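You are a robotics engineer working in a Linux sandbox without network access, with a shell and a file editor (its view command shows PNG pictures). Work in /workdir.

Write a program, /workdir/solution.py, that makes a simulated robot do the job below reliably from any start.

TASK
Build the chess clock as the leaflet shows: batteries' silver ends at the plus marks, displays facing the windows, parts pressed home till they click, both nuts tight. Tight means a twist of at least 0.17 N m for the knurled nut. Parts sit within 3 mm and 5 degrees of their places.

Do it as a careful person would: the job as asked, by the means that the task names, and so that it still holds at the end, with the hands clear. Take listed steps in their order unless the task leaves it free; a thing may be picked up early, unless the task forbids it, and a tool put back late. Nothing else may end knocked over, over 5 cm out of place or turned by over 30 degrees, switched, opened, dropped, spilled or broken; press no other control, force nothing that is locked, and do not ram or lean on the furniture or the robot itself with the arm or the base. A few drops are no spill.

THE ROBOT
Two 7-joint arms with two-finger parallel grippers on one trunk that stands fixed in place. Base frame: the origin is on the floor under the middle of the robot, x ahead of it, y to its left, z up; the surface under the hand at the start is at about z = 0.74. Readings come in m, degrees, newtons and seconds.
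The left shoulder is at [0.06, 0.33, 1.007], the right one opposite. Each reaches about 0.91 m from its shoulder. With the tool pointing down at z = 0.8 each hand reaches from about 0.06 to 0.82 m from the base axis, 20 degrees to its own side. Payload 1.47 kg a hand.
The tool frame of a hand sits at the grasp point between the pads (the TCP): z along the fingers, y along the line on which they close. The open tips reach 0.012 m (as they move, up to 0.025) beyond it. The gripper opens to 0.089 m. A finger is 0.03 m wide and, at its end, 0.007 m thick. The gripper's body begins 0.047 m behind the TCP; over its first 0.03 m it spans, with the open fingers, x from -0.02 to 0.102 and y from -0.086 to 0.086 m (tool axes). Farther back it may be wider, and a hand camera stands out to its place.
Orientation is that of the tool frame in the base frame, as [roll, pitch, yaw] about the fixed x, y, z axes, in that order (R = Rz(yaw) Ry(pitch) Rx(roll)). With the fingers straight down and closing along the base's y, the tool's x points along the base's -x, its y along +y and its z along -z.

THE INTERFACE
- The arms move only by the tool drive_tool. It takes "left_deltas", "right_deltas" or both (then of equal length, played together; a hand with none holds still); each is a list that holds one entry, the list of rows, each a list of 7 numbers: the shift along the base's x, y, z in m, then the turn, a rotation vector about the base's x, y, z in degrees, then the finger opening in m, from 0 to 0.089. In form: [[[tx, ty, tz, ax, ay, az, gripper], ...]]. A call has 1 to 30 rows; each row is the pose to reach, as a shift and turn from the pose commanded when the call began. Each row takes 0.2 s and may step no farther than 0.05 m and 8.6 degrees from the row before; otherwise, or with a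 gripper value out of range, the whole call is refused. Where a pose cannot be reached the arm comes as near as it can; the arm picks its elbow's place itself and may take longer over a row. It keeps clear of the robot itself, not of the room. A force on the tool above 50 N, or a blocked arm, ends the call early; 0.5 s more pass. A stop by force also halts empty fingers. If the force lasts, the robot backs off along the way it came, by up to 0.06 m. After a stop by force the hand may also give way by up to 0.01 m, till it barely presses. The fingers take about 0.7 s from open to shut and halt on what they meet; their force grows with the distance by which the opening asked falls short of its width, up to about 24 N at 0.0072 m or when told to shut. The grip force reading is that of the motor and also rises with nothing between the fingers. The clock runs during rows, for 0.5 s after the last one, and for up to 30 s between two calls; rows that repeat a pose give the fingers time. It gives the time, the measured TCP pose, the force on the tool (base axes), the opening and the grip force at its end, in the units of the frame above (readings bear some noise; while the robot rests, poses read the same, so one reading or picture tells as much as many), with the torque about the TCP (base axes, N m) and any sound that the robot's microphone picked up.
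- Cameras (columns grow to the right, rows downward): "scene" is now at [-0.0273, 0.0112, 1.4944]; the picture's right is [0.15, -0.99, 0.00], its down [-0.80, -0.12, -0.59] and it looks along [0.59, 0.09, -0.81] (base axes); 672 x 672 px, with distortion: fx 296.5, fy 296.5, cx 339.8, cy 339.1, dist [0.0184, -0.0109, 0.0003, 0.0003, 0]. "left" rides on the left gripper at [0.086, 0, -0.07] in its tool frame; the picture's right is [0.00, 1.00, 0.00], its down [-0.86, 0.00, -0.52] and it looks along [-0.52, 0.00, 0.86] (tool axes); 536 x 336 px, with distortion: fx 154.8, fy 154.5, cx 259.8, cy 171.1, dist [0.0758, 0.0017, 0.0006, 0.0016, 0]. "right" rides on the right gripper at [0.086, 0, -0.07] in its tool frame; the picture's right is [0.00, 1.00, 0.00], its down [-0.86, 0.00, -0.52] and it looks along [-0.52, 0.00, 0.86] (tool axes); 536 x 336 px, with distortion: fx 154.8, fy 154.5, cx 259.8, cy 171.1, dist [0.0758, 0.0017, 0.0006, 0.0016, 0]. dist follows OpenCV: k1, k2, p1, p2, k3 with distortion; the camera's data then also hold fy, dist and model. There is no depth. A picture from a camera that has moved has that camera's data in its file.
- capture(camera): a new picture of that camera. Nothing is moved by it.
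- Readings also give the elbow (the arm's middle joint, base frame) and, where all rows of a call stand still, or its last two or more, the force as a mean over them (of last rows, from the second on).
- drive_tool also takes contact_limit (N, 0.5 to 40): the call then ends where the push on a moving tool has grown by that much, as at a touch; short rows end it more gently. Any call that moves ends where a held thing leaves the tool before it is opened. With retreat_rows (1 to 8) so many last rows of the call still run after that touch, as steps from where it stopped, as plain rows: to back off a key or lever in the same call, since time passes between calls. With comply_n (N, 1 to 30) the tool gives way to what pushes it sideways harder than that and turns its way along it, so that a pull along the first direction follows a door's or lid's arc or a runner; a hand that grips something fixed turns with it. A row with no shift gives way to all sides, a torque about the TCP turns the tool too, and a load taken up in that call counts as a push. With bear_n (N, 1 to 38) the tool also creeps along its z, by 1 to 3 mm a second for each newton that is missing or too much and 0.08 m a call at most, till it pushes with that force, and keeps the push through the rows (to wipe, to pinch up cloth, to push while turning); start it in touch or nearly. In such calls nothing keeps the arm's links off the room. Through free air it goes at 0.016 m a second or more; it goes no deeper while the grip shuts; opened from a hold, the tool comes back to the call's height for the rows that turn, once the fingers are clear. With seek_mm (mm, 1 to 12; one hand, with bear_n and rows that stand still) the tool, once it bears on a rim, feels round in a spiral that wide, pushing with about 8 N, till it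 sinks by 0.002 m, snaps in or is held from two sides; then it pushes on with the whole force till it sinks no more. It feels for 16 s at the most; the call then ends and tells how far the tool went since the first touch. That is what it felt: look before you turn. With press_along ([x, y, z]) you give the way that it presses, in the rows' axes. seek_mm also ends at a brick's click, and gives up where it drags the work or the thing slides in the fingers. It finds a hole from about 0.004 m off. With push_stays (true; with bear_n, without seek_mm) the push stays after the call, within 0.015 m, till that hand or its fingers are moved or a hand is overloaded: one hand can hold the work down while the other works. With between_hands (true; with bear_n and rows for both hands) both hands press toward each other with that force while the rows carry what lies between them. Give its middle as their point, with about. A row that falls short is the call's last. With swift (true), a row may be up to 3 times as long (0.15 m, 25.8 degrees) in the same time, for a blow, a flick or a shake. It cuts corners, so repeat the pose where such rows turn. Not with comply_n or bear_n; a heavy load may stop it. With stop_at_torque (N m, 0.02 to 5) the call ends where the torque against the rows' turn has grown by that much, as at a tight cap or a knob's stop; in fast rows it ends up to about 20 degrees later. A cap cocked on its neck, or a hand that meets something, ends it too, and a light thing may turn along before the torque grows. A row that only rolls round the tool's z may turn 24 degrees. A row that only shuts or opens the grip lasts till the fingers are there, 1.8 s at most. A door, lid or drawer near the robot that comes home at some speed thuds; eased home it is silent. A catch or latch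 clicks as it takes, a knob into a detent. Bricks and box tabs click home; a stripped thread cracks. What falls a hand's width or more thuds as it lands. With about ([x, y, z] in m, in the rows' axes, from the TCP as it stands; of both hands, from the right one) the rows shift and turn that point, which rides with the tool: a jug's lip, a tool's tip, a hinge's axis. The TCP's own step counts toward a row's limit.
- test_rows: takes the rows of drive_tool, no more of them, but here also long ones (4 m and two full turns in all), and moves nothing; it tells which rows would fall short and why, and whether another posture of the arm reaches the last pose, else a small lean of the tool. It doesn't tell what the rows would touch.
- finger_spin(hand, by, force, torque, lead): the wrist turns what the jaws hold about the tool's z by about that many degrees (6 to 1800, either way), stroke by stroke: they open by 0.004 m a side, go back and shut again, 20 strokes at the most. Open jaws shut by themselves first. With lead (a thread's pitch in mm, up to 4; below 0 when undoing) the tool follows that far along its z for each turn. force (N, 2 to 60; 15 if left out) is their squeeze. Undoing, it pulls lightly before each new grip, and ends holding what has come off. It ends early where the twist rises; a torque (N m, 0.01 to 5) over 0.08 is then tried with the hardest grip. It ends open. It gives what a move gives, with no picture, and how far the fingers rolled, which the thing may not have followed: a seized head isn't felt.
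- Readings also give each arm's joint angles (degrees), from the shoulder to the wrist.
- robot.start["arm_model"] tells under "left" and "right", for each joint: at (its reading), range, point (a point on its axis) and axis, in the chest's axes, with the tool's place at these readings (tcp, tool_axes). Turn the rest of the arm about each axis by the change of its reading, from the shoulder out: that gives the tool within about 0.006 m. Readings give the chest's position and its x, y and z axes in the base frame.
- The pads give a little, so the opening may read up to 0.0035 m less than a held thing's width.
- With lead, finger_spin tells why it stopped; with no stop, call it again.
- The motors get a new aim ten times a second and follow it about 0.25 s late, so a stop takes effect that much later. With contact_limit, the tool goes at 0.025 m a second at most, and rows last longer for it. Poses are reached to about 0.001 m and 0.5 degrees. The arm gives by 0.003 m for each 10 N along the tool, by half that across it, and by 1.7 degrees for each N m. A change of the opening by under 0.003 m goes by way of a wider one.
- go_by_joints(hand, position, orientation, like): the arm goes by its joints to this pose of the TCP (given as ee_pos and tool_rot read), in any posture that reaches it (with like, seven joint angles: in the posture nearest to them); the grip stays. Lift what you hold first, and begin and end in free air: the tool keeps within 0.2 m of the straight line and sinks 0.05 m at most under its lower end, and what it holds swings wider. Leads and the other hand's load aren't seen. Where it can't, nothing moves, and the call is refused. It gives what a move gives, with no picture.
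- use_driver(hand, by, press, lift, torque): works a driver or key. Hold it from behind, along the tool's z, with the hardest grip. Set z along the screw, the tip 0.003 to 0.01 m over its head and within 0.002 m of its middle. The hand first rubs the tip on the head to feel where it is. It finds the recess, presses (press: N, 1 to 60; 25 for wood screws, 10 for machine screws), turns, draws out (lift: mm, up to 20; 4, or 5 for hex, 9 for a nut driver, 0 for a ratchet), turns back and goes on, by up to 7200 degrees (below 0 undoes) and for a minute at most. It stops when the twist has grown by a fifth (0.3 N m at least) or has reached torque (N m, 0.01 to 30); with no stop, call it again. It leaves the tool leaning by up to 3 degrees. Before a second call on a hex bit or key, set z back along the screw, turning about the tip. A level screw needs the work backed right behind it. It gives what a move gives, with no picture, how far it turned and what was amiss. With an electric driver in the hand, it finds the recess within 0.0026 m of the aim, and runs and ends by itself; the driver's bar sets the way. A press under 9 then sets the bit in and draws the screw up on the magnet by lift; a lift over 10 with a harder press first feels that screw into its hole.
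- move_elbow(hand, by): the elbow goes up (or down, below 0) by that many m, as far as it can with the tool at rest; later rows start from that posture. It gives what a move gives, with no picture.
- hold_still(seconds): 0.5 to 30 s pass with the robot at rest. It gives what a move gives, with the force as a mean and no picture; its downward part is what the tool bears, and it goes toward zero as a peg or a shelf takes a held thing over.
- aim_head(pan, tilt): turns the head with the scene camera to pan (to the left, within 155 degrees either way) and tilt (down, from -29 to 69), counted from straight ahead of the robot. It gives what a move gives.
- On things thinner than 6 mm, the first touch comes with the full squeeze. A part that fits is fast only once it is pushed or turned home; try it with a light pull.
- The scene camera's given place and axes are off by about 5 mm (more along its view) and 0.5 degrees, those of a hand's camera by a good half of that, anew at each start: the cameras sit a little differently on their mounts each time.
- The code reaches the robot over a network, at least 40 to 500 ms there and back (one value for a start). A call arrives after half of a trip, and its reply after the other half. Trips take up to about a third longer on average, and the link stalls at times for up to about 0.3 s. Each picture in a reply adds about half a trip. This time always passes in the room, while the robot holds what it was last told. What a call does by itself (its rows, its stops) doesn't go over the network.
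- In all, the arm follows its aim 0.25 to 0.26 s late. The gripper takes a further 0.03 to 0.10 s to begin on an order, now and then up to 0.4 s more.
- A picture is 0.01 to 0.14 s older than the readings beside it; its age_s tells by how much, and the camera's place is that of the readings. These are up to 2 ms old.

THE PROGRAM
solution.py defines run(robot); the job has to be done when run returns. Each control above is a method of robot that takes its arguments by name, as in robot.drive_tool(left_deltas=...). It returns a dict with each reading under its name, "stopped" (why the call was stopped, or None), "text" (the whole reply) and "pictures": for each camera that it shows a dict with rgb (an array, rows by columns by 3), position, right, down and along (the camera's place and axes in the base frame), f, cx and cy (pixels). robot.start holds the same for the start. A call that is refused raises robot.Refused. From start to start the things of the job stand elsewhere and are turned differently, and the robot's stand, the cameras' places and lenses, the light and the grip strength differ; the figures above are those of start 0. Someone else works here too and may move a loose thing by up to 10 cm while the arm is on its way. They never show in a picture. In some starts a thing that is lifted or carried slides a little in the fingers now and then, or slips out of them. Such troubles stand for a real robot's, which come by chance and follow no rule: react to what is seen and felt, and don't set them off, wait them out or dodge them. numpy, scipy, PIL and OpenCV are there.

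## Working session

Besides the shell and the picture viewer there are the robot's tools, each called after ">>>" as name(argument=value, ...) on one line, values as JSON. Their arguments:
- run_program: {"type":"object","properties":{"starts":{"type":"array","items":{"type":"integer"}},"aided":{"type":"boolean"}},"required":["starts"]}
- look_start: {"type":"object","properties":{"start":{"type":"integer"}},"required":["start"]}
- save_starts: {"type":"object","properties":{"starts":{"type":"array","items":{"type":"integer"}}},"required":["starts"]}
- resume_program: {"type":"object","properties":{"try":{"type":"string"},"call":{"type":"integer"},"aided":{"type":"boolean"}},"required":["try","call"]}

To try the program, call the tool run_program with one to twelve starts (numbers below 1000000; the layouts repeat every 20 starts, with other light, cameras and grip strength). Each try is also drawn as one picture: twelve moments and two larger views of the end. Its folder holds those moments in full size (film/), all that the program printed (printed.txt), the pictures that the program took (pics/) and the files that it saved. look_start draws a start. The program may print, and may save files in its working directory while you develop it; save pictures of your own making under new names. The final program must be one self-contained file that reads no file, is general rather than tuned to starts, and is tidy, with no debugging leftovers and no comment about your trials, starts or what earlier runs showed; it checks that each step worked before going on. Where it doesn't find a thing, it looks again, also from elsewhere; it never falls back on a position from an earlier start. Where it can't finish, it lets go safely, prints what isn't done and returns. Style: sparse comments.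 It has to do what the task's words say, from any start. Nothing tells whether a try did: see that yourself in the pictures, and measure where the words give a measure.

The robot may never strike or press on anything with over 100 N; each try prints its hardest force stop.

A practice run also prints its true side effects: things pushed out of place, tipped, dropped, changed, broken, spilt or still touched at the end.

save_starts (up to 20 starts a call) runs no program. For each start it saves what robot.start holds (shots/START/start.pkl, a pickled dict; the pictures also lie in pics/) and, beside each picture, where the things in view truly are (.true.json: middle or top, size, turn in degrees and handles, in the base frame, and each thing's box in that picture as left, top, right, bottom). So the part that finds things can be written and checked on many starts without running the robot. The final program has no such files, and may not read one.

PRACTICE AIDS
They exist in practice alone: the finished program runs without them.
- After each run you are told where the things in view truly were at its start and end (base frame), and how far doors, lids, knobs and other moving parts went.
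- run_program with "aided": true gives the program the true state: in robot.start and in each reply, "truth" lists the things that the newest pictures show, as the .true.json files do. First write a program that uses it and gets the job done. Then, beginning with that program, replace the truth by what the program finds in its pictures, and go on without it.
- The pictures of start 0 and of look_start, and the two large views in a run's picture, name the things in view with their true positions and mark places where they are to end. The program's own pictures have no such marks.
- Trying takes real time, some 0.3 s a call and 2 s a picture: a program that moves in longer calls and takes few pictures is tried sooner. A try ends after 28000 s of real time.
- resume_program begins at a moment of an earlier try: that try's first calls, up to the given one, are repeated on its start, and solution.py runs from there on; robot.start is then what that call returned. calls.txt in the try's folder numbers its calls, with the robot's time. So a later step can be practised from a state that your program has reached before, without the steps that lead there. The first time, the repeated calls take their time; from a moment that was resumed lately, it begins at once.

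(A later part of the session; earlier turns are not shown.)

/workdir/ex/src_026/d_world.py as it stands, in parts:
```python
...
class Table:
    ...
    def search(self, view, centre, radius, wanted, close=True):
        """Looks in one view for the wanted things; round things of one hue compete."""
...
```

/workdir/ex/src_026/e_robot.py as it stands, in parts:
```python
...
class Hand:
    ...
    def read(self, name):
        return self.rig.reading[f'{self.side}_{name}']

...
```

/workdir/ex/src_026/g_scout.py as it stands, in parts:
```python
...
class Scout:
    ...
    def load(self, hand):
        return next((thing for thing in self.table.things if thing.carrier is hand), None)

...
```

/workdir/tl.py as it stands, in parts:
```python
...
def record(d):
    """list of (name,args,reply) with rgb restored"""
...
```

```bash
cd /workdir; cat > ex/t_z.py <<'E'
import pickle,re,sys,glob
for d in sys.argv[1:]:
    L=open(d+'/log.txt').read();m=re.search(r"\[(\d+)\] drive_ (.) \{'stop_at_torque",L)
    if not m:continue
    n=int(m.group(1));side={'l':'left','r':'right'}[m.group(2)];e=int(re.search(r'\[(\d+)\] seek',L).group(1))
    f=open(d+'/record.pkl','rb');R=[pickle.load(f) for i in range(e+1)]
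    z0=R[e][2][side+'_ee_pos'][2];g=float(re.search(r'\] seek \S+ \S+ (\S+)',L).group(1));F=re.search(r'FEEL (\[.*\])',L)
    print(d[-4:],F and F.group(1),'seated est',g,' '.join(('T' if 'stop_at_torque' in R[i][1] else '')+f"{(R[i][2][side+'_ee_pos'][2]-z0)*1000:.1f}"+'*'*('snap' in R[i][2]['text']) for i in range(n-2,e+1) if R[i][0]=='drive_tool'))
E
python3 ex/t_z.py keep/027/* keep/02[456]/*; grep -h "pop" keep/02[2-7]/*/log.txt | cut -c1-200 | head -5
```

```text
art0 [ 13.1 -14.5] seated est 0.29 3.8 2.7 T2.6 2.2 T2.1 2.9 3.0 0.0*
art1 [ 15.2 -13. ] seated est 0.81 2.8 1.9 T2.3 1.8 T1.8 1.6 1.5 0.0*
rt11 None seated est 0.54 2.6 1.3 T-0.1* 0.0
rt12 [17.4 -9.2] seated est 0.34 3.6 2.6 T2.9 2.7 T2.2 2.3 2.5 0.0*
rt14 [ 13.1 -14.5] seated est 0.66 3.0 1.9 T1.9 2.2 T1.5 1.6 1.6 0.0*
rt19 [ 14.  -12.9] seated est 0.82 3.8 1.6 T2.4 3.6 T3.4 1.8 2.1 0.0*
art2 [ 14.1 -11.8] seated est 0.55 2.8 1.8 T1.4 1.5 T0.2* 0.0
art5 [ 14.4 -12.5] seated est 0.39 3.6 2.0 T2.5 2.5 T1.8 1.8 2.4 0.0*
art6 [ 13.2 -14.2] seated est 0.26 2.8 1.8 T2.2 1.9 T1.5 1.3 1.3 0.0*
art7 [ 14.7 -12.5] seated est 0.37 4.1 2.2 T2.9 2.2 T1.8 2.4 2.7 0.0*
art8 [ 13.8 -13.5] seated est 0.68 2.7 1.7 T1.6 1.4 T1.4 1.5 1.4 0.0*
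1000 [ 13.7 -13.2] seated est 0.65 7.7 3.1 T2.4 2.6 T2.0 1.9 1.8 0.0*
1003 [ 14.7 -12.8] seated est 0.48 7.7 1.4 T2.1 3.0 T3.1 1.7 1.6 0.0*
1005 [ 13.7 -14.2] seated est 0.47 7.4 2.5 T2.9 3.5 T2.7 2.5 2.6 0.0*
1007 [ 14.1 -13.2] seated est 0.36 7.8 2.9 T3.3 2.7 T2.1 3.3 3.4 0.0*
1008 [ 14.6 -12.9] seated est 1.68 5.4 2.2 T2.0 2.4 T2.3 2.8 2.8 0.0*
1009 [ 27.9 -13. ] seated est 0.49 7.8 2.2 T4.4 2.8 T3.0 3.0 0.0*
1010 [ 13.8 -13.7] seated est 0.41 7.3 3.5 T3.8 3.0 T2.7 3.1 3.5 0.0*
1011 [ 14.6 -13.2] seated est 0.56 7.2 3.0 T3.0 3.1 T3.0 3.1 3.2 0.0*
1012 [ 28.2 -27.6] seated est 0.53 8.2 3.5 T5.2 3.8 T5.1 4.5 0.0*
1022 [ 12.8 -11.9] seated est 0.55 7.7 3.3 T2.7 2.6 T2.7 3.4 3.3 0.0*
1024 [ 12.4 -14.9] seated est 0.78 6.8 3.7 T3.5 3.7 T3.7 4.1 4.1 0.0*
1025 [ 14.1 -13.5] seated est 0.42 8.0 2.4 T2.4 3.3 T2.5 2.4 2.4 0.0*
1026 [ 14.4 -12.6] seated est 0.5 7.5 3.1 T2.8 3.0 T2.8 2.9 3.0 0.0*
1029 [ 28.2 -28. ] seated est -0.28 8.3 4.7 T5.5 5.4 T5.7 5.4 0.0*
1036 [ 15.7 -27.9] seated est 0.84 5.9 2.9 T3.4 3.9 T4.9 3.7 0.0*
1037 [ 13.3 -13.6] seated est 0.4 7.1 3.7 T3.0 3.3 T3.0 2.6 3.3 0.0*
1038 [ 13.3 -14.6] seated est 0.71 7.9 2.7 T1.8 2.2 T1.7 1.9 1.9 0.0*
1023 [ 28.1 -12.9] seated est 0.39 6.9 3.8 T4.8 2.5 T2.9 4.5 0.0*
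1027 [ 4.7 -8.4] seated est 0.57 6.4 2.7 T2.8 3.3 T4.0 3.4 0.0*
1028 [ 28.  -27.9] seated est 0.28 6.9 3.6 T5.3 4.9 T5.0 3.3 0.0*
1031 [ 15.9 -11.2] seated est 0.74 7.6 2.8 T1.6 2.1 T2.1 1.9 2.0 0.0*
1049 [ 27.9 -27.9] seated est 0.5 7.4 3.5 T5.0 4.5 T5.0 3.5 0.0*
1052 [  8.  -18.7] seated est 0.34 9.4 1.4 T1.4 1.1 T1.2 1.3 1.2 0.0*
   [150] drive_ l {} F[-0.4, -0.5, 0.2] w0.0188 heard: pop
   [169] drive_ l {} F[-0.3, -0.1, -0.1] w0.018 heard: pop
```

```bash
cd /workdir; grep -l "pop" keep/*/*/log.txt; grep -h -B7 -A4 "heard: pop" $(grep -l "pop" keep/02*/*/log.txt | head -1) | sed 's/  */ /g' | cut -c1-170 | head -30
```

```text
keep/016/016_start11/log.txt
keep/016/016_start16/log.txt
keep/017/017_start6/log.txt
keep/023/023_start9/log.txt
keep/026/026_start1030/log.txt
 [141] drive_ l {'stop_at_torque': 0.06} F[0.3, 0.3, 1.0] w0.0148 heard: snap | stopped in row 9 (left hand): the torque grew by the amount asked; the commanded pose is n
[142] FEEL 0.06 1 7.4 stopped in row 9 (left hand): the torque grew by the amount asked; the commanded pose is now the measured one [-0.02, 0.02, -0.1] board 0.3 [-86.0]
 [144] drive_ l {'stop_at_torque': 0.06} F[-0.2, 0.1, -1.2] w0.0148 stopped in row 23 (left hand): the torque grew by the amount asked; the commanded pose is now the meas
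[145] FEEL 0.06 -1 -20.5 stopped in row 23 (left hand): the torque grew by the amount asked; the commanded pose is now the measured one [0.0, 0.02, 0.03] board -5.3 [-94.
[146] FEEL mid -6.6
 [148] drive_ l {'bear_n': 14, 'seek_mm': 3} F[7.8, 0.5, 1.8] w0.0148 the left tool went since the first touch: [-0.0027, 0.0029, -0.0017]
[148] seek 3.80 1.72 -0.92 -0.87 -0.75 -10.29
 [150] drive_ l {} F[-0.4, -0.5, 0.2] w0.0188 heard: pop
[151] track board 0.88 1474 -5.68 3.77 0.00 0.00 0.00 -8.47
[151] verify buzzer 0.94 88 1.3
[151] DONE buzzer board 629.05 54.27 739.93 0.00 0.00 -8.52 true-est [ 0.5 -0.9 1.8]
[151] PLAN white button 3.96 ('left', 0.046, array([ 0.78, 0.1 , 0.77, 182.6 , -4.14, -15.45]), '-9.48 0.00 28.33 0.00 164.00 0.00') 
```

```bash
cd /workdir && grep -n "def square_up" -A48 src/h_job.py && ./sl 026 1030 160 182
```

```text
331:    def square_up(self, hand, buzzer, seat):
332-        """Dips the plug halfway into its socket, feels its play there and turns it to the middle of that."""
333-        for _ in range(8):
334-            if self.gap(buzzer, seat) > 0.003 and (force := hand.probe(0.0011)) and not self.rig.clicked:
335-                _log('  rests', _d(inv(self.board.pose @ seat) @ buzzer.pose), hand.read('mean force'))  #dbg
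336-                self.wiggle(hand, 0.0013, (2 - force) * 0.0003)
337-        if self.gap(buzzer, seat) > 0.0045:
338-            return
339-        start, ends = hand.aim, []
340-        for side in SIDES:
341-            turns = [turned(start, np.radians(side * yaw) * UP, buzzer.middle) for yaw in range(1, 29)]
342-            if self.rig.clicked:
343-                return
344-            hand.drive(turns, stop_at_torque=0.03)
345-            ends.append(yaw_of(hand.pose @ inv(start)))
346-            hand.go(start)
347-        _log('  FEEL', np.round(ends, 1), round(self.gap(buzzer, seat) / MM, 1))  #dbg
348-        if 20 < ends[0] - ends[1] < 36 and not self.rig.clicked:
349-            hand.go(turned(start, np.radians(np.mean(ends)) * UP, buzzer.middle))
350-
351-    def press_in(self, hand, thing, seat):
352-        if thing.name == 'buzzer':
353-            self.square_up(hand, thing, seat)
354-        if not self.rig.clicked:
355-            hand.drive([hand.aim] * 3, bear_n=14, seek_mm=3, press_along=[0, 0, -1])
356-        _log('seek', _d(inv(self.board.pose @ seat) @ thing.pose))  #dbg
357-        if not self.rig.clicked:
358-            self.table.track(hand.look(), self.board)
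359-            aside = norm((self.board.pose @ seat - thing.pose)[:2, 3])
360-            if aside > 0.004 or self.gap(thing, seat) > (thing.kind.depth - 2) * MM:
361-                raise Trouble('it did not enter')
362-        self.let_go(hand, thing)
363-        self.click_home(hand, thing)
364-
365-    def screw_on(self, hand, nut, seat):
366-        """Sets the nut on its stud and runs it down until it is tight."""
367-        hand.lower(0.008, 2.5, 0.0006)
368-        _log('touch', _d(inv(self.board.pose @ seat) @ nut.pose))  #dbg
369-        for length in (0.0012, 0.002):
370-            if self.gap(nut, seat) > (THREAD + 1) * MM:
371-                self.wiggle(hand, length, bear_n=2.5, press_along=[0, 0, -1])
372-                _log('wiggle', _d(inv(self.board.pose @ seat) @ nut.pose))  #dbg
373-        if self.gap(nut, seat) > (THREAD + 2) * MM:
374-            raise Trouble('it did not go on its stud')
375-        hand.loaded, rolled, wide = False, 0, nut.kind.width * MM + 0.012
376-        nut.put(self.board, shift(z=THREAD * MM) @ seat)
377-        for torque in TWISTS:
378-            centre = nut.pose @ holding(nut.kind, 0, 0)
379-            if rolled or norm((hand.pose - centre)[:3, 3] * (1, 1, 0.5)) > 0.0016:
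[160] between True 0.48 187 -0.12 -0.20 -0.17
[161] gripped battery 0.014 [-0.3447 0.2079 -0.3581] [-0.9, -0.2, 0.1]
[163] hold battery 0.64 154 [-0.1 -0. 0.1] [-0. 0.1 -0.02] 
[163] onward True 4.4 False
[165] hold battery 0.7 123 [ 0.2 -0. 0.2] [-0. 0.08 0.08] 
[167] laid -1.11 -0.30 6.19 -0.10 0.12 -0.08 [0.43, -1.44, 0.02] [-0.03, -0.04, 0.0]
 [168] l {cl: 3} F[0.0, -0.8, 0.2] w0.014 r5: CONTACT
[168] laid -1.20 0.25 4.89 -0.20 0.12 -0.08 [0.0, -0.8, 0.2]
 [169] l {} F[-0.3, -0.1, -0.1] w0.018 heard: pop
 [173] l {cl: 18} F[-4.1, 2.6, 15.8] w0.0001 heard: snap
[173] pressed battery [ 1.6 0.3 -5.3] True
[175] verify battery 0.98 126 0.5
[175] DONE battery board 535.92 49.77 739.90 0.00 0.00 0.53 
[175] plus [ nan -1.02 -1.27 -1.03 -0.97 nan -1.09 -0.86 -0.61 -0.65 -0.5 -0.7 ]
[175] PLAN battery 4.19 ('left', 0.03, ([ 0.57, 0.43, 0.77, 132.09, 0. , 0. ]), '7.00 -0.00 28.96 180.00 -0.00 -0.00') 
[182] between True 0.63 189 0.13 -0.32 0.37
```

```bash
cd /workdir && grep -l "pop" keep/02[4-7]/*/log.txt; for f in $(grep -l "heard: pop\|pop" keep/02[4-7]/*/log.txt); do echo == $f; grep -n -o "^ *\[[0-9]*\].\{0,30\}\|heard.*" $f | grep -B1 heard | grep -v "^--" | paste - - | cut -c1-110 | grep -B2 -A2 pop; done
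```

```text
keep/026/026_start1030/log.txt
== keep/026/026_start1030/log.txt
126:   [124] drive_ r {'bear_n': 14, 'seek	126:heard: snap | stopped in row 3 (right hand): it sank and bears 
152:   [150] drive_ l {'bear_n': 14, 'seek	152:heard: snap | stopped in row 3 (left hand): it sank and bears a
178:   [169] drive_ l {} F[-0.3, -0.1, -0.	178:heard: pop
181:   [173] drive_ l {'contact_limit': 18	181:heard: snap
210:   [195] drive_ l {'contact_limit': 18	210:heard: snap
```

```bash
cd /workdir && cat src/h_job.py
```

```text
# ---------------------------------------------------------------- handling parts

class Handler(Scout):
    """Picks parts up, measures how they are held and changes the hold."""

    def pick(self, thing, grasp):
        hand, root = grasp.hand, thing.carrier or thing
        closing = (thing.pose @ grasp.tool)[:3, 1]
        back = unit(UP - closing[2] * closing)
        self.sneak(hand, shift(*0.06 * back) @ thing.pose @ grasp.tool, grasp.opening)
        before, view = thing.pose, hand.look()
        self.table.update(view, thing.middle, 0.07)
        if thing.name == 'battery' and thing.pose is not None and thing.middle[2] < self.table.z + 0.0085:
            self.table.orient(view, thing, 0.04)
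        if thing.pose is None or apart(thing.shape, before, thing.pose) > 0.012:
            raise Trouble('it is not where it was')
        goal = thing.pose @ grasp.tool
        free = hand.approach(shift(*0.022 * back) @ goal, 0.001) and hand.approach(goal)
        result = self.table.refine(hand.look(), root, root.pose)
        _log('  between', free, round(result.support, 2), result.count, _d(inv(root.pose) @ result.pose))  #dbg
        if result.support < 0.4 and result.count > 40 and not thing.fallen:
            raise Trouble('it is not between the fingers')
        if free or norm((hand.pose - goal)[:3, 3]) < 0.003:
            hand.grip(0.0)
        slip = (inv(hand.pose) @ goal)[:3, 3]
        _log('gripped', thing.name, hand.read('width'), slip / MM, hand.read('ft_force'))  #dbg
        thing.haunts += [thing.pose] * (thing.carrier is not None)
        if abs(hand.read('width') - grasp.width) > 0.0032:
            hand.grip(grasp.opening)
            thing.tried.append(goal)
            thing.balks += 1
            thing.lose(fallen=True)
            raise Trouble('the fingers did not close on it')
        thing.put(hand, shift(slip[0], 0, slip[2]) @ grasp.held)
        thing.tried, thing.balks = [], 0
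        hand.loaded, self.rig.clicked = True, False
        hand.go(shift(*0.01 * back) @ hand.aim, shift(*0.02 * back) @ hand.aim, step=0.015)

    def nudge(self, thing):
        """Pushes a part away from what hems it in; tells whether there is a way to do so."""
        shoves = Planner(self.table, thing).shoves(self.hands, thing.pose)
        cost, hand, start, move = min(shoves, key=first, default=[np.inf] * 4)
        _log('NUDGE', thing.name, cost, move)  #dbg
        if not np.isfinite(cost):
            return False
        thing.tried.append(start)
        thing.balks -= 1
        if self.sneak(hand, shift(z=0.01) @ start, 0.0) and hand.approach(start):
            if not hand.play(hand.path([shift(*move) @ hand.aim], 0.005), contact_limit=4):
                thing.tried = [start]
            thing.put(None, shift(*(hand.pose - start)[:2, 3]) @ thing.pose)
        thing.lose(fallen=True)
        hand.rise(0.08)
        return True

    def check_hold(self, hand, view):
        """Measures where the part is between the fingers; tells whether it is about where it was."""
        thing = self.load(hand)
        shots, slack = [(view, hand.pose, self.table.bodies(thing))], np.array([0.001, 0.0008, 0.0004, 0.1, 0.3, 0.4])
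        result, *rivals = (fit([(thing.shape, SAME)], place, shots, slack) for place in thing.places())
        _log('hold', thing.name, round(result.support, 2), result.count, ((result.pose - thing.place)[:3, 3] / MM).round(1), np.degrees(rotvec_of(result.pose @ inv(thing.place))).round(2), _true(thing.name, carry(hand.pose @ result.pose, thing.shape.middle), hand.pose))  #dbg
        _show(view, [(thing.shape, hand.pose @ result.pose)], self.table.bodies(thing), 'hold')  #dbg
        steady = result.count < 20 or result.support > 0.45 and apart(thing.shape, thing.place, result.pose) < 0.0027
        if result.support > 0.6 and result.count > 30:
            thing.place = result.pose
        return steady and all(rival.weight() < 1.1 * result.weight() for rival in rivals)

    def measure(self, thing, shots):
        """Measures from views of another camera how the part is held."""
        shape = thing.shape
        evidence = [(Evidence(view, carry(frame @ thing.place, shape.middle), 1.3 * shape.radius + 0.012,
                              shape.radius / 20, []), frame) for view, frame, _ in shots]
        guesses = [shift(z=z) @ turned(thing.place, [0, pitch, 0], 0.02 * UP)
                   for z, pitch in lattice([-0.003, 0.002, 0.008], np.linspace(-0.5, 0.5, 11))]
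        starts = climb(lambda T: sum(e.support(shape, frame @ T) for e, frame in evidence), shape, guesses,
                       np.array([0.002, 0, 0.002, 0, 4, 0]), 3)
        starts += thing.places() + guesses[3:8] + [shift(z=z) @ thing.place for z in np.arange(-0.027, 0.009, 0.0025)]
        slack = np.array([0.003, 0.001, 0.003, 0.5, 5, 20 if thing.name == 'buzzer' else 0.5])
        best = max((fit([(shape, SAME)], T, shots, slack, (6, 4, 3, 2, 2)) for T in starts),
                   key=lambda result: result.weight() * (1 - 0.03 * norm((result.pose - thing.place)[:3, 2])))
        _log('  shown', round(best.support, 2), best.count, _d(inv(thing.place) @ best.pose), _true(thing.name, carry(shots[-1][1] @ best.pose, shape.middle), shots[-1][1]))  #dbg
        for v, F, _ in shots: _show(v, [(shape, F @ best.pose)], [], 'shown')  #dbg
        if best.support > 0.4:
            thing.place = best.pose

    def gauge_plug(self, buzzer, view):
        """Measures from a view of its underside how the buzzer's square plug is turned."""
        shots, slack = [(view, buzzer.pose, None)], np.array([0.002, 0.002, 0.002, 0.3, 0.3, 20])
        best = max((fit([(BUZZER, SAME)], pose(yaw=yaw), shots, slack, (5, 4, 3, 3, 2, 2)) for yaw in range(0, 90, 15)),
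                   key=Fit.weight)
        buzzer.place, buzzer.symmetry = buzzer.place @ pose(yaw=yaw_of(best.pose)), 90
        _log('  plug', round(best.support, 2), best.count, _d(best.pose))  #dbg
        _show(view, [(BUZZER, buzzer.pose)], [], 'plug')  #dbg

    def stage(self):
        """Where the hands meet: over the table, short of the board."""
        return np.array([np.clip(self.board.middle[0] - 0.09, 0.44, 0.53), 0, self.table.z + 0.26])

    def present(self, hand, steady):
        """Shows the held part to the other hand's camera: its sides unless the hold is steady, and its plug."""
        thing, watcher, sign = self.load(hand), self.other(hand), hand.sign
        stage = self.stage() - [0, 0.07 * sign, 0]
        post = stage - [0, (0.014 + 0.4 * thing.shape.radius * thing.large) * sign, 0.072]
        yaws = 180 + sign * np.array((78, 102) if thing.shape.radius < 0.025 else (0, 25))
        waiting = pose(stage + [0, 0.16 * sign, 0.02], yaws[0]) @ DOWN

        def shot(attitude):
            hand.go(centred(thing.shape, attitude @ thing.place, stage) @ inv(thing.place))
            return watcher.look(), hand.pose, None

        self.bring(hand, waiting)
        watcher.travel(pose(post, -90 * sign, 80) @ DOWN, post[2])
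        if not steady:
            righting = unit(np.cross(UP, thing.place[:3, 2])) * np.radians(min(tilt_of(DOWN @ thing.place), 20))
            self.measure(thing, [shot(pose(yaw=yaw) @ DOWN @ turned(SAME, righting)) for yaw in yaws])
        if thing.name == 'buzzer' and tilt_of(DOWN @ thing.place) < 50:
            self.gauge_plug(thing, shot(pose(yaw=-90 * sign, pitch=-104) @ DOWN)[0])
        hand.go(shift(y=0.12 * sign) @ hand.aim, waiting)
        self.park(watcher)

    def hand_over(self, giver, holds):
        """Passes the part to the other hand, which takes it in one of these holds."""
        thing, taker = self.load(giver), self.other(giver)
        width, body = thing.kind.width * MM, gripper(giver.read('width')).points
        body = carry(inv(thing.place), body[body[:, 2] < -0.02])
        options = []
        for rank, held in enumerate(holds):
            cost = rank / 4 - 300 * gripper(width + 0.012).distance(carry(held, body))
            for lean, roll in product((90, 65, 45, 20, 0), range(0, 360, 30)):
                T = pose(yaw=-90 * giver.sign, pitch=-lean) @ pose(yaw=roll) @ DOWN
                part = centred(thing.shape, T @ thing.place, self.stage())
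                strain = giver.strain(part @ inv(thing.place)) + taker.strain(part @ inv(held))
                options.append((cost + strain, part, held))
        cost, part, held = min(options, key=first)
        _log('HANDOVER', thing.name, cost, giver.posture(part @ inv(thing.place)).round(2), taker.posture(part @ inv(held)).round(2))  #dbg
        if not np.isfinite(cost):
            return self.set_down(giver)
        self.park(taker)
        giver.travel(part @ inv(thing.place), self.table.z + 0.22)
        ready = part @ inv(held) @ shift(z=-0.04)
        taker.go(shift(y=0.12 * taker.sign) @ ready, ready, opening=width + 0.012)
        self.measure(thing, [(hand.look(), giver.pose, None) for hand in self.hands])
        taker.approach(thing.pose @ inv(held))
        taker.grip(0.0)
        _log('  taken', taker.read('width'), _d(inv(taker.pose) @ thing.pose @ inv(held)), taker.read('ft_force'))  #dbg
        taken = abs(taker.read('width') - width) < 0.002
        if taken:
            slip = (inv(taker.pose) @ thing.pose - held)[:3, 3]
            thing.put(taker, shift(slip[0], 0, slip[2]) @ held)
            taker.loaded = True
        leaver = giver if taken else taker
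        leaver.grip(max(leaver.read('width'), 0 if taken else width) + 0.01)
        away = leaver.aim @ shift(z=-0.05)
        leaver.go(away, shift(y=0.1 * leaver.sign) @ away, step=0.015)
        return self.park(leaver)

    def free_spot(self, thing, hand):
        """A clear place on the table that this hand reaches, and if it can be, the other one too."""
        table = self.table
        outlines = [carry(T, shape.points[::9]) for shape, T in table.bodies(thing)]
        points = np.concatenate(outlines + [table.surface[~table.bare]])
        spots = table.surface[table.inland(table.surface) > thing.shape.radius + 0.04][::3]
        spots = spots[np.abs(norm((spots - hand.shoulder)[:, :2]) - 0.48) < 0.19]
        room = np.array([norm(points[:, :2] - spot[:2]).min() for spot in spots]) - thing.shape.radius
        far = norm(spots - self.other(hand).shoulder)
        inland = np.minimum(table.inland(spots), 0.12)
        return spots[np.argmin(np.maximum(far, 0.68) - 6 * np.minimum(room, 0.04) - inland / 2)]

    def set_down(self, hand, seats=(), sure=False):
        """Puts the held part on a free spot, upright if the hold allows it and turned to suit the seats."""
        thing, opening = self.load(hand), hand.read('width') + 0.008
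        spot, planner = self.free_spot(thing, hand), Planner(self.table, thing)
        options = []
        for yaw, (penalty, attitude) in product(range(0, 360, 30), ((0, SAME), (3 * AWKWARD, DOWN @ thing.place))):
            rest = grounded(thing.shape, centred(thing.shape, pose(yaw=yaw) @ attitude, spot), self.table.z)
            if seats and thing.symmetry and not penalty:
                penalty = min(planner.best(self.hands, rest, seats, (0, 8, -8)).cost, 2 * AWKWARD)
            options.append((penalty + planner.cost(hand, rest @ inv(thing.place), opening, 0.08), rest))
        rest = min(options, key=first)[1]
        _log('SETDOWN', thing.name, spot, tilt_of(rest), min(options, key=first)[0])  #dbg
        self.bring(hand, shift(z=0.035) @ rest @ inv(thing.place))
        hand.lower(0.038, 2.5, 0.002)
        hand.grip(opening)
        thing.put(None, rest)
        if not sure or tilt_of(rest) > 1:
            thing.lose(fallen=True)
        hand.rise(0.06)

    def back_off(self):
        """Lifts the hands off the work and takes note of a part that has left them."""
        for hand in self.hands:
            thing = self.load(hand)
            if thing and (hand.read('width') < 0.002 or not hand.loaded):
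                _log('LOST', thing.name, thing.middle)  #dbg
                thing.lose(fallen=True)
                hand.grip(max(hand.opening, 0.004))
            if hand.pose[2, 3] < self.table.z + 0.15:
                hand.rise(self.table.z + 0.16 - hand.pose[2, 3])
        if norm((self.hands[0].pose - self.hands[1].pose)[:3, 3]) < 0.2:
            for hand in self.hands:
                away = hand.aim @ shift(z=-0.04)
                hand.go(away, shift(y=0.1 * hand.sign) @ away)


# ---------------------------------------------------------------- the job

# The leaflet's steps: part, seat on the board in mm, and turn.
STEPS = [('buzzer', (0, 24, 12), 0), ('timer', (0, -14, 12.4), 90),
         ('battery', (27.5, 42, 12), -90), ('battery', (27.5, -42, 12), -90),
         ('display', (-30, 44, 12), -90), ('display', (-30, -44, 12), -90),
         ('long panel', (39, 0, 10), 90), ('window panel', (-39, 0, 10), 90),
         ('short panel', (0, 86, 10), 0), ('short panel', (0, -86, 10), 0),
         ('top panel', (0, 0, 60), -90), ('nut', (40, 87, 65), 0), ('nut', (40, -87, 65), 0),
         ('white button', (0, 52, 66.5), 0), ('black button', (0, -52, 66.5), 0),
         ('yellow button', (30, 0, 66.5), 0), ('red button', (-30, 0, 66.5), 0)]
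MISSES = 3                  # failed attempts at its seat after which a part is picked up afresh
THREAD, PITCH = 6, 1.0      # mm
TWISTS = (0.24, 0.24, 0.24, 0.21, 0.21, 0.19)   # N m; less where the fingers slip on the knurl


class Job(Handler):
    def seats(self, thing, seat):
        return [self.board.pose @ seat @ turn for turn in equivalents(thing.symmetry)]

    def gap(self, thing, seat):
        """How far the part still stands above its seat."""
        return (inv(self.board.pose @ seat) @ thing.pose)[2, 3]

    def fetch(self, thing, seat):
        """Picks the part up; one that no hand can take to its seat is first moved nearer."""
        if thing.name == 'top panel':
            self.orient_top(self.look_over(thing.middle), thing)
        planner, seats = Planner(self.table, thing), self.seats(thing, seat)
        grasp = Grasp(np.inf)
        if tilt_of(thing.pose) < 5:
            grasp = planner.best(self.hands, thing.pose, seats, **dict(leans=(0,)) if thing.name == 'nut' else {})
        if grasp.cost > AWKWARD and thing.fallen:
            grasp = min(grasp, planner.rescue(self.hands, thing.pose, seats), key=lambda g: g.cost)
        relayed = grasp.cost > AWKWARD and not thing.fallen and thing.name not in WALLS
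        if relayed:
            spot = self.free_spot(thing, min(self.hands, key=lambda hand: norm(thing.middle - hand.shoulder)))
            grasp = planner.best(self.hands, thing.pose, [pose(spot, yaw) for yaw in range(0, 360, 30)])
        _log('PLAN', thing.name, round(grasp.cost, 2), grasp.hand and (grasp.hand.side, grasp.opening, grasp.hand.posture(thing.pose @ grasp.tool).round(2), _d(grasp.held)), 'RELAY' * bool(relayed))  #dbg
        effort = planner.cost(grasp.hand, thing.pose @ grasp.tool, grasp.opening, 0) if grasp.hand else np.inf
        if effort + 2 * thing.balks > CRAMPED and not thing.carrier and self.nudge(thing):
            return
        if grasp.cost > HOPELESS:
            raise Defeat('neither hand can get at it')
        self.pick(thing, grasp)
        if relayed:
            self.set_down(grasp.hand, seats, sure=True)

    def align(self, hand, seat, measured):
        """Brings the held part to just above its seat."""
        thing = self.load(hand)
        depth = thing.kind.depth * MM

        def above(height):
            return shift(z=height) @ self.board.pose @ seat @ inv(thing.place)

        high = hover(thing.kind, seat[2, 3])
        aside = -0.1 * self.board.pose[:3, 0] * (thing.name == 'top panel')
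        self.bring(hand, shift(*aside) @ above(high))
        if not self.check_hold(hand, self.follow_board(hand)) and not measured:
            raise Trouble('it has moved in the fingers')
        if apart(thing.shape, thing.pose, above(high) @ thing.place) > 0.006:
            hand.travel(above(high), hand.aim[2, 3])
        hand.approach(above(depth + 0.002), 0.0007 if 'panel' in thing.name else 0.0012)
        if self.gap(thing, seat) > depth + 0.009:
            raise Trouble('something is in its way')

    def wiggle(self, hand, length, sink=0.0, drift=0.0, **options):
        """Rubs the part lightly around on its seat's rim; it ends lower by sink and farther along by drift."""
        part, rows = self.load(hand).pose, []
        for t in np.linspace(0, 1, 29)[1:]:
            size = min(1, 5 * t, 5 * (1 - t))
            move = size * np.array([length * np.sin(7 * np.pi * t), 0.0013 * np.sin(9 * np.pi * t), 0])
            move += np.sqrt(t) * np.array([drift, 0, -sink])
            rows.append(part @ pose(move, 0.4 * size * np.sin(4 * np.pi * t)) @ inv(part) @ hand.aim)
        hand.drive(rows, **options)

    def slide_in(self, hand, thing, seat):
        """Feels a panel into its grooves or over its studs, and pushes it down."""
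        wall, rubs = thing.name in WALLS, 0
        while (force := hand.probe(0.0012)) or self.gap(thing, seat) > (thing.kind.depth - 3) * MM:
            if force and rubs == 4:
                raise Trouble('it did not enter')
            if force:
                rubs += 1
                free_end = np.clip(hand.torque_about(thing.pose[:3, 3]) @ thing.pose[:3, 1] / 0.1, -1, 1)
                _log('  rests', _d(inv(self.board.pose @ seat) @ thing.pose), hand.read('mean force'), round(free_end, 1))  #dbg
                self.wiggle(hand, 0.0016 if wall else 0.0013, (5.5 - force) * 0.0003, wall * free_end * 0.0008)
        hand.lower(self.gap(thing, seat) + 0.012, 10, 0.003)
        _log('push', _d(inv(self.board.pose @ seat) @ thing.pose))  #dbg
        if self.gap(thing, seat) > (thing.kind.short + 2) * MM:
            raise Trouble('it sticks')
        self.let_go(hand, thing)

    def let_go(self, hand, thing):
        hand.grip(hand.read('width') + RELEASE)
        thing.put(None, thing.pose)

    def click_home(self, hand, thing):
        """Unless the part has clicked already, presses it home with the finger tips."""
        hand.rise(0.025)
        if self.rig.clicked:
            return
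        top = carry(thing.pose, [0, 0, thing.shape.high[2]])
        tip = carry(hand.aim, [np.clip(-0.09 * hand.aim[2, 0], -0.015, 0.015), 0, tip_reach(0)])
        hand.grip(0.0)
        hand.approach(shift(*top + 0.005 * UP - tip) @ hand.aim, np.inf)
        hand.lower(0.02, 18, 0.001)
        _log('  pressed', thing.name, ((carry(hand.pose, [0, 0, tip_reach(0)]) - top) / MM).round(1), self.rig.clicked)  #dbg
        if not self.rig.clicked:
            thing.lose(fallen=True)
            thing.misses = MISSES
            raise Trouble('it did not click home')

    def lay_in(self, hand, battery, seat):
        """Dips the flat end into the holder, draws it to its contact and lays the battery down."""
        home = self.board.pose @ seat
        way = [home @ shift(along * MM, 0, gap * MM) @ turned(SAME, [0, -np.radians(dip), 0], BATTERY.middle)
               for along, gap, dip in ((1.2, 17, 8), (1.2, 10.5, 8), (-1.5, 10.5, 8), (-1.8, 6, 0))]
        hand.go(*(T @ inv(battery.place) for T in way), step=0.0015)
        _log('  laid', _d(inv(home) @ battery.pose), hand.read('mean force'), hand.read('ft_torque'))  #dbg
        hand.lower(0.003, 3, 0.0008)
        _log('  laid', _d(inv(home) @ battery.pose), hand.read('ft_force'))  #dbg
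        self.let_go(hand, battery)
        self.click_home(hand, battery)

    def square_up(self, hand, buzzer, seat):
        """Dips the plug halfway into its socket, feels its play there and turns it to the middle of that."""
        for _ in range(8):
            if self.gap(buzzer, seat) > 0.003 and (force := hand.probe(0.0011)) and not self.rig.clicked:
                _log('  rests', _d(inv(self.board.pose @ seat) @ buzzer.pose), hand.read('mean force'))  #dbg
                self.wiggle(hand, 0.0013, (2 - force) * 0.0003)
        if self.gap(buzzer, seat) > 0.0045:
            return
        start, ends = hand.aim, []
        for side in SIDES:
            turns = [turned(start, np.radians(side * yaw) * UP, buzzer.middle) for yaw in range(1, 29)]
            if self.rig.clicked:
                return
            hand.drive(turns, stop_at_torque=0.03)
            ends.append(yaw_of(hand.pose @ inv(start)))
            hand.go(start)
        _log('  FEEL', np.round(ends, 1), round(self.gap(buzzer, seat) / MM, 1))  #dbg
        if 20 < ends[0] - ends[1] < 36 and not self.rig.clicked:
            hand.go(turned(start, np.radians(np.mean(ends)) * UP, buzzer.middle))

    def press_in(self, hand, thing, seat):
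        if thing.name == 'buzzer':
            self.square_up(hand, thing, seat)
        if not self.rig.clicked:
            hand.drive([hand.aim] * 3, bear_n=14, seek_mm=3, press_along=[0, 0, -1])
        _log('seek', _d(inv(self.board.pose @ seat) @ thing.pose))  #dbg
        if not self.rig.clicked:
            self.table.track(hand.look(), self.board)
            aside = norm((self.board.pose @ seat - thing.pose)[:2, 3])
            if aside > 0.004 or self.gap(thing, seat) > (thing.kind.depth - 2) * MM:
                raise Trouble('it did not enter')
        self.let_go(hand, thing)
        self.click_home(hand, thing)

    def screw_on(self, hand, nut, seat):
        """Sets the nut on its stud and runs it down until it is tight."""
        hand.lower(0.008, 2.5, 0.0006)
        _log('touch', _d(inv(self.board.pose @ seat) @ nut.pose))  #dbg
        for length in (0.0012, 0.002):
            if self.gap(nut, seat) > (THREAD + 1) * MM:
                self.wiggle(hand, length, bear_n=2.5, press_along=[0, 0, -1])
                _log('wiggle', _d(inv(self.board.pose @ seat) @ nut.pose))  #dbg
        if self.gap(nut, seat) > (THREAD + 2) * MM:
            raise Trouble('it did not go on its stud')
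        hand.loaded, rolled, wide = False, 0, nut.kind.width * MM + 0.012
        nut.put(self.board, shift(z=THREAD * MM) @ seat)
        for torque in TWISTS:
            centre = nut.pose @ holding(nut.kind, 0, 0)
            if rolled or norm((hand.pose - centre)[:3, 3] * (1, 1, 0.5)) > 0.0016:
                hand.grip(wide)
                hand.approach(turned(centre, np.radians(yaw_of(hand.pose @ inv(centre))) * UP))
            reply = self.rig.call('finger_spin', hand=hand.side, by=900, lead=PITCH, torque=torque)
            hand.aim, hand.opening = hand.pose, wide
            rolled += reply['fingers rolled']
            nut.put(self.board, shift(z=max(0, THREAD - rolled / 360 * PITCH) * MM) @ seat)
            self.table.track(hand.look(), self.board)
            _log('   nut', rolled, reply['stopped'], _true('nut', nut.middle, SAME))  #dbg
            if 'twist' in (reply['stopped'] or '') and self.gap(nut, seat) < 0.002:
                return
            if hand.read('width') < nut.kind.width * MM:
                break
        hand.rise(0.08)
        self.verify(hand, nut)
        raise Defeat('it does not come tight')

    def verify(self, hand, thing):
        """Makes sure by sight that the part is where it has been put on the board."""
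        result = self.table.refine(self.follow_board(hand), thing, thing.pose)
        _log('  verify', thing.name, round(result.support, 2), result.count, round(apart(thing.shape, thing.pose, result.pose) / MM, 1))  #dbg
        if result.count > 40 and (result.support < 0.3 or norm((thing.pose - result.pose)[:3, 3]) > 0.003):
            found = self.survey(thing, thing.middle)
            if found is not None and norm(carry(found, thing.shape.middle) - thing.middle) > 0.005:
                thing.put(None, found)
                thing.fallen = True
                raise Trouble('it is not in its place')

    def insert(self, hand, seat, measured):
        thing = self.load(hand)
        self.align(hand, seat, measured)
        method = {'nut': self.screw_on, 'battery': self.lay_in, 'panel': self.slide_in}
        method.get(thing.name.split()[-1], self.press_in)(hand, thing, seat)
        thing.put(self.board, seat)
        hand.rise(0.08)
        self.verify(hand, thing)
        _log('DONE', thing.name, 'board', _d(self.board.pose), _true(thing.name, thing.middle, self.board.pose))  #dbg

    def lodged(self, thing, seat):
        """Whether the part has dropped straight into its seat and lacks no more than the last push."""
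        gap = 0 if 'panel' in thing.name else np.clip(self.gap(thing, seat), 0, 0.6 * thing.kind.depth * MM)
        goals = [self.board.pose @ seat @ pose(gap * UP, yaw) for yaw in range(0, 360, thing.symmetry or 3)]
        return thing.name not in ('nut', 'buzzer') and min(apart(thing.shape, thing.pose, T) for T in goals) < 0.0028

    def finish(self, thing, seat):
        """Presses a lodged part home."""
        _log('LODGED', thing.name)  #dbg
        if 'panel' not in thing.name:
            grasp = Planner(self.table, thing).best(self.hands, thing.pose, self.seats(thing, seat))
            if grasp.hand is None:
                thing.misses = MISSES
                raise Trouble('it cannot be pressed where it is')
            self.sneak(grasp.hand, shift(z=0.03) @ thing.pose @ grasp.tool, 0.0)
            self.click_home(grasp.hand, thing)
            grasp.hand.rise(0.08)
        thing.put(self.board, seat)

    def advance(self, thing, seat):
        """Takes the part one stage nearer to its seat, from wherever it is."""
        if thing.carrier not in self.hands:
            if thing.pose is None:
                self.find(thing.carrier or thing)
                _log('FOUND', thing.name, thing.middle, round(tilt_of(thing.pose)), _true(thing.name, thing.middle, SAME))  #dbg
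            if thing.misses < MISSES and self.lodged(thing, seat):
                return self.finish(thing, seat)
            thing.misses = 0
            return self.fetch(thing, seat)
        hand, planner = thing.carrier, Planner(self.table, thing)
        steady = self.check_hold(hand, hand.look()) and not thing.misses
        if thing.misses < MISSES and (not steady or thing.name == 'buzzer'):
            self.present(hand, steady)
        seats = self.seats(thing, seat)
        cost, goal = planner.placing(hand, thing.place, hand.read('width'), seats, spare=0)
        off_axis = thing.name == 'nut' and (norm(thing.place[:2, 3]) > 0.0025 or tilt_of(thing.place @ DOWN) > 4)
        _log('  onward', steady, round(cost, 1), off_axis)  #dbg
        bearable = (TOUCHING if thing.name == 'buzzer' else AWKWARD + 2) + 5 * thing.regrasps
        if cost < bearable and thing.misses < MISSES and not off_axis:
            thing.misses += 1
            return self.insert(hand, inv(self.board.pose) @ goal, not steady)
        holds = planner.free_holds(thing.place, hand.read('width'))
        thing.regrasps += 1
        return self.hand_over(hand, holds) if holds else self.set_down(hand, seats, sure=steady and not thing.fallen)

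    def fit_part(self, thing, seat):
        troubled = False
        thing.haunts = [self.board.pose @ seat]
        for _ in range(30):
            try:
                if troubled:
                    self.back_off()
                troubled = False
                if thing.carrier is self.board:
                    return
                self.advance(thing, seat)
            except Trouble as trouble:
                print(f'The {thing.name}: {trouble}.')
                _log('TROUBLE', thing.name, trouble)  #dbg
                troubled = True
        raise Defeat('too many attempts have failed')

    def withdraw(self):
        """Lets go of whatever is held and takes the hands away."""
        with suppress(Trouble):
            self.back_off()
        for hand in sorted(self.hands, key=lambda h: not h.loaded):
            with suppress(Trouble):
                if hand.loaded:
                    self.set_down(hand)
                self.park(hand)

    def build(self):
        steps = list(STEPS)
        try:
            self.prepare()
            while steps:
                name, at, yaw = steps[0]
                thing = next(t for t in self.table.things if t.name == name and t.carrier is not self.board)
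                self.fit_part(thing, pose(np.array(at) * MM, 90 * self.plus_side(at[1]) if name == 'battery' else yaw))
                del steps[0]
            print('The clock is built.')
        except (Trouble, Defeat) as reason:
            print(f'Stopped at the {steps[0][0]}: {reason}. Not fitted:', ', '.join(step[0] for step in steps))
        self.withdraw()


def run(robot):
    Job(robot).build()
```

```bash
cd /workdir && cat src/e_robot.py
```

```text
# ---------------------------------------------------------------- the robot

ARM_SPAN, WRIST_BACK, WRIST_ASIDE = 0.636, 0.247, 0.076


class Rig:
    """The robot, its latest readings, and whether the part in work was heard to click home."""

    def __init__(self, robot):
        self.robot, self.reading, self.clicked = robot, dict(robot.start), False
        self.hands = [Hand(self, 'left', 1), Hand(self, 'right', -1)]

    def call(self, control, **arguments):
        try:
            reply = getattr(self.robot, control)(**arguments)
        except self.robot.Refused as refusal:
            raise Trouble(f'{control} was refused: {refusal}') from refusal
        self.reading.update(reply)
        heard = ' '.join(line for line in reply['text'].splitlines() if line.startswith('heard'))
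        for sound in re.findall('snap|click|pop', heard):
            self.clicked = sound != 'pop'
        return reply

    def look(self, camera, mount, bias=0.0):
        picture = self.call('capture', camera=camera)['pictures'][camera]
        picture = {**picture, 'position': np.add(picture['position'], bias)}
        return View(picture, mount, [(gripper(hand.read('width')), hand.pose) for hand in self.hands])


class Hand:
    """A posture is x, y, z, the camera's bearing from the shoulder's side, and the lean about x and y."""

    def __init__(self, rig, side, sign):
        self.rig, self.side, self.sign = rig, side, sign
        self.shoulder = np.add(rig.reading['chest position'], rig.reading['arm_model'][side]['point'][0])
        self.mount, self.bias = np.zeros(6), np.zeros(3)
        self.aim, self.opening, self.loaded = self.pose, min(self.read('width'), 0.089), False

    def read(self, name):
        return self.rig.reading[f'{self.side}_{name}']

    @property
    def pose(self):
        return pose(self.read('ee_pos') + self.bias, *self.read('tool_rot')[::-1])

    def look(self):
        return self.rig.look(self.side, self.mount, self.bias)

    def azimuth(self, at):
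        return np.degrees(np.arctan2(at[1] - self.shoulder[1], at[0] - self.shoulder[0]))

    def posture(self, T):
        lean = unit(np.cross(-UP, T[:3, 2])) * tilt_of(T @ DOWN)
        yaw = yaw_of(turned(T, -np.radians(lean)) @ DOWN)
        return np.array([*T[:3, 3], (yaw - self.azimuth(T[:3, 3])) % 360, *lean[:2]])

    def posed(self, posture):
        return turned(pose(posture[:3], posture[3] + self.azimuth(posture)) @ DOWN, np.radians([*posture[4:], 0]))

    def radial(self, azimuth, radius, z, lean=0.0):
        """The pose with a straight wrist and the fingers leaning outward."""
        return pose([*self.shoulder[:2], z], azimuth) @ pose([radius, 0, 0], 180, lean) @ DOWN

    def span(self, T):
        flange = T[:3, 3] - WRIST_BACK * T[:3, 2] - self.shoulder
        along = flange @ T[:3, 2]
        return np.hypot(along, norm(flange - along * T[:3, 2]) - WRIST_ASIDE)

    def reaches(self, T):
        return 0.15 < self.span(T) < ARM_SPAN and 25 < self.posture(T)[3] < 335

    def within_reach(self, T):
        """The pose, drawn in toward the shoulder as far as is needed."""
        inward = unit((self.shoulder - T[:3, 3]) * (1, 1, 0))
        for _ in range(4):
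            T = shift(*inward * max(0, self.span(T) - ARM_SPAN - 0.004)) @ T
        return T

    def strain(self, T):
        """How awkward a pose is in which the hand meets the other one in the air."""
        ahead, outward, up = T[:3, 2] * (1, self.sign, 1)
        if not self.reaches(T) or abs(ahead) > 0.55 or outward > 0.1 or up > 0.1:
            return np.inf
        return ((self.posture(T)[3:5].sum() - 180) / 110) ** 4 + 3 * abs(ahead)

    def drive(self, poses, opening=None, **options):
        """Plays the poses as rows; gives the reason if they did not run to their end."""
        self.opening = self.opening if opening is None else opening
        rows = [[*(T[:3, 3] - self.aim[:3, 3]), *np.degrees(rotvec_of(T @ inv(self.aim))), self.opening]
                for T in poses]
        reply = self.rig.call('drive_tool', **{f'{self.side}_deltas': [np.array(rows).tolist()]}, **options)
        fell_short = 'out of reach' in reply['text']
        self.aim = self.pose if reply['stopped'] or fell_short or 'bear_n' in options else poses[-1]
        if self.loaded and self.read('width') < 0.002:
            raise Trouble('it has left the fingers')
        if 'left the tool' in (reply['stopped'] or ''):
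            return self.drive(poses[np.abs(poses - self.aim).sum((1, 2)).argmin():], **options)
        if fell_short and norm((self.pose - poses[-1])[:3, 3]) > 0.008:
            return 'out of reach'
        return reply['stopped']

    def path(self, waypoints, step):
        here, poses = self.posture(self.aim), []
        by_joint = 180 + self.sign * self.read('joint angles')[6]
        here[3] = by_joint + wrap(here[3] - by_joint)
        for there in map(self.posture, waypoints):
            count = int(norm(there[:3] - here[:3]) / step) + 1
            while True:
                leg = [self.posed(p) for p in np.linspace(here, there, count + 1)]
                if all(norm(rotvec_of(b @ inv(a))) < np.radians(7.9) for a, b in zip(leg, leg[1:])):
                    break
                count += 1 + count // 8
            here, poses = there, poses + leg[1:]
        return poses

    def play(self, poses, opening=None, **options):
        """Like drive, for any number of poses."""
        calls = (self.drive(poses[begin:begin + 22], opening, **options) for begin in range(0, len(poses), 22))
        return next(filter(None, calls), None)

    def go(self, *waypoints, opening=None, step=0.035):
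        waypoints = [self.within_reach(T) for T in waypoints]
        stopped = self.play([self.within_reach(T) for T in self.path(waypoints, step)] + [waypoints[-1]] * 2, opening)
        if stopped:
            raise Trouble(f'the {self.side} hand did not arrive: {stopped}')

    def approach(self, goal, tolerance=0.0007):
        """Moves gently to the goal until the measured pose agrees with it; tells whether the way was free."""
        for _ in range(6):
            if self.play(self.path([goal @ shift(z=-0.002), goal], 0.005) + [goal], contact_limit=6):
                return False
            error, turn = (self.pose - goal)[:3, 3], rotvec_of(self.pose @ inv(goal))
            if norm(error * (1, 1, 0.6)) < tolerance and norm(turn) < 8 * tolerance:
                break
            self.aim = shift(*0.6 * error) @ turned(goal, 0.5 * turn)
        _log('  settled', _, (error / MM).round(1), np.degrees(turn).round(2))  #dbg
        return True

    def lower(self, distance, limit, step):
        """Goes down until the push reaches the limit; tells whether it did."""
        goal = shift(z=-distance) @ self.aim
        return bool(self.drive(self.path([goal], max(step, distance / 27)) + [goal] * 2, contact_limit=limit))

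    def rise(self, distance):
        self.go(shift(z=min(distance / 2, 0.01)) @ self.aim, shift(z=distance) @ self.aim, step=0.015)

    def probe(self, distance):
        """Goes down a little; gives the force with which something then bears the tool up."""
        self.drive([shift(z=-distance) @ self.aim] * 5)
        force = np.array(self.read('mean force'))
        return force[2] * (force[2] > 0.55 + 0.2 * norm(force[:2]))

    def torque_about(self, point):
        return self.read('ft_torque') + np.cross(self.pose[:3, 3] - point, self.read('mean force'))

    def untwist(self):
        """Brings the upper arm's roll, which drifts from move to move, back to its middle."""
        roll = self.sign * (self.posture(self.aim)[3] - 180)
        like = [float(-self.sign * self.azimuth(self.aim[:3, 3])), 10, 0, 100, 0, 75, float(roll)]
        with suppress(Trouble):
            self.rig.call('go_by_joints', hand=self.side, position=self.read('ee_pos'),
                          orientation=self.read('tool_rot'), like=like)
            self.aim = self.pose

    def travel(self, goal, height, opening=None):
        """Goes up to that height, across and down again."""
        if abs(self.read('joint angles')[2]) > (70 if self.loaded else 35):
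            self.rise(max(0, height + 0.04 - self.aim[2, 3]))
            self.untwist()
        up, over = (shift(z=max(0, height - T[2, 3])) @ T for T in (self.aim, goal))
        if opening is not None and self.aim[2, 3] < height - 0.01:
            self.go(up)
        self.go(up, over, goal, opening=opening)

    def grip(self, opening):
        self.loaded = False
        self.drive([self.aim] * 2, opening)
```

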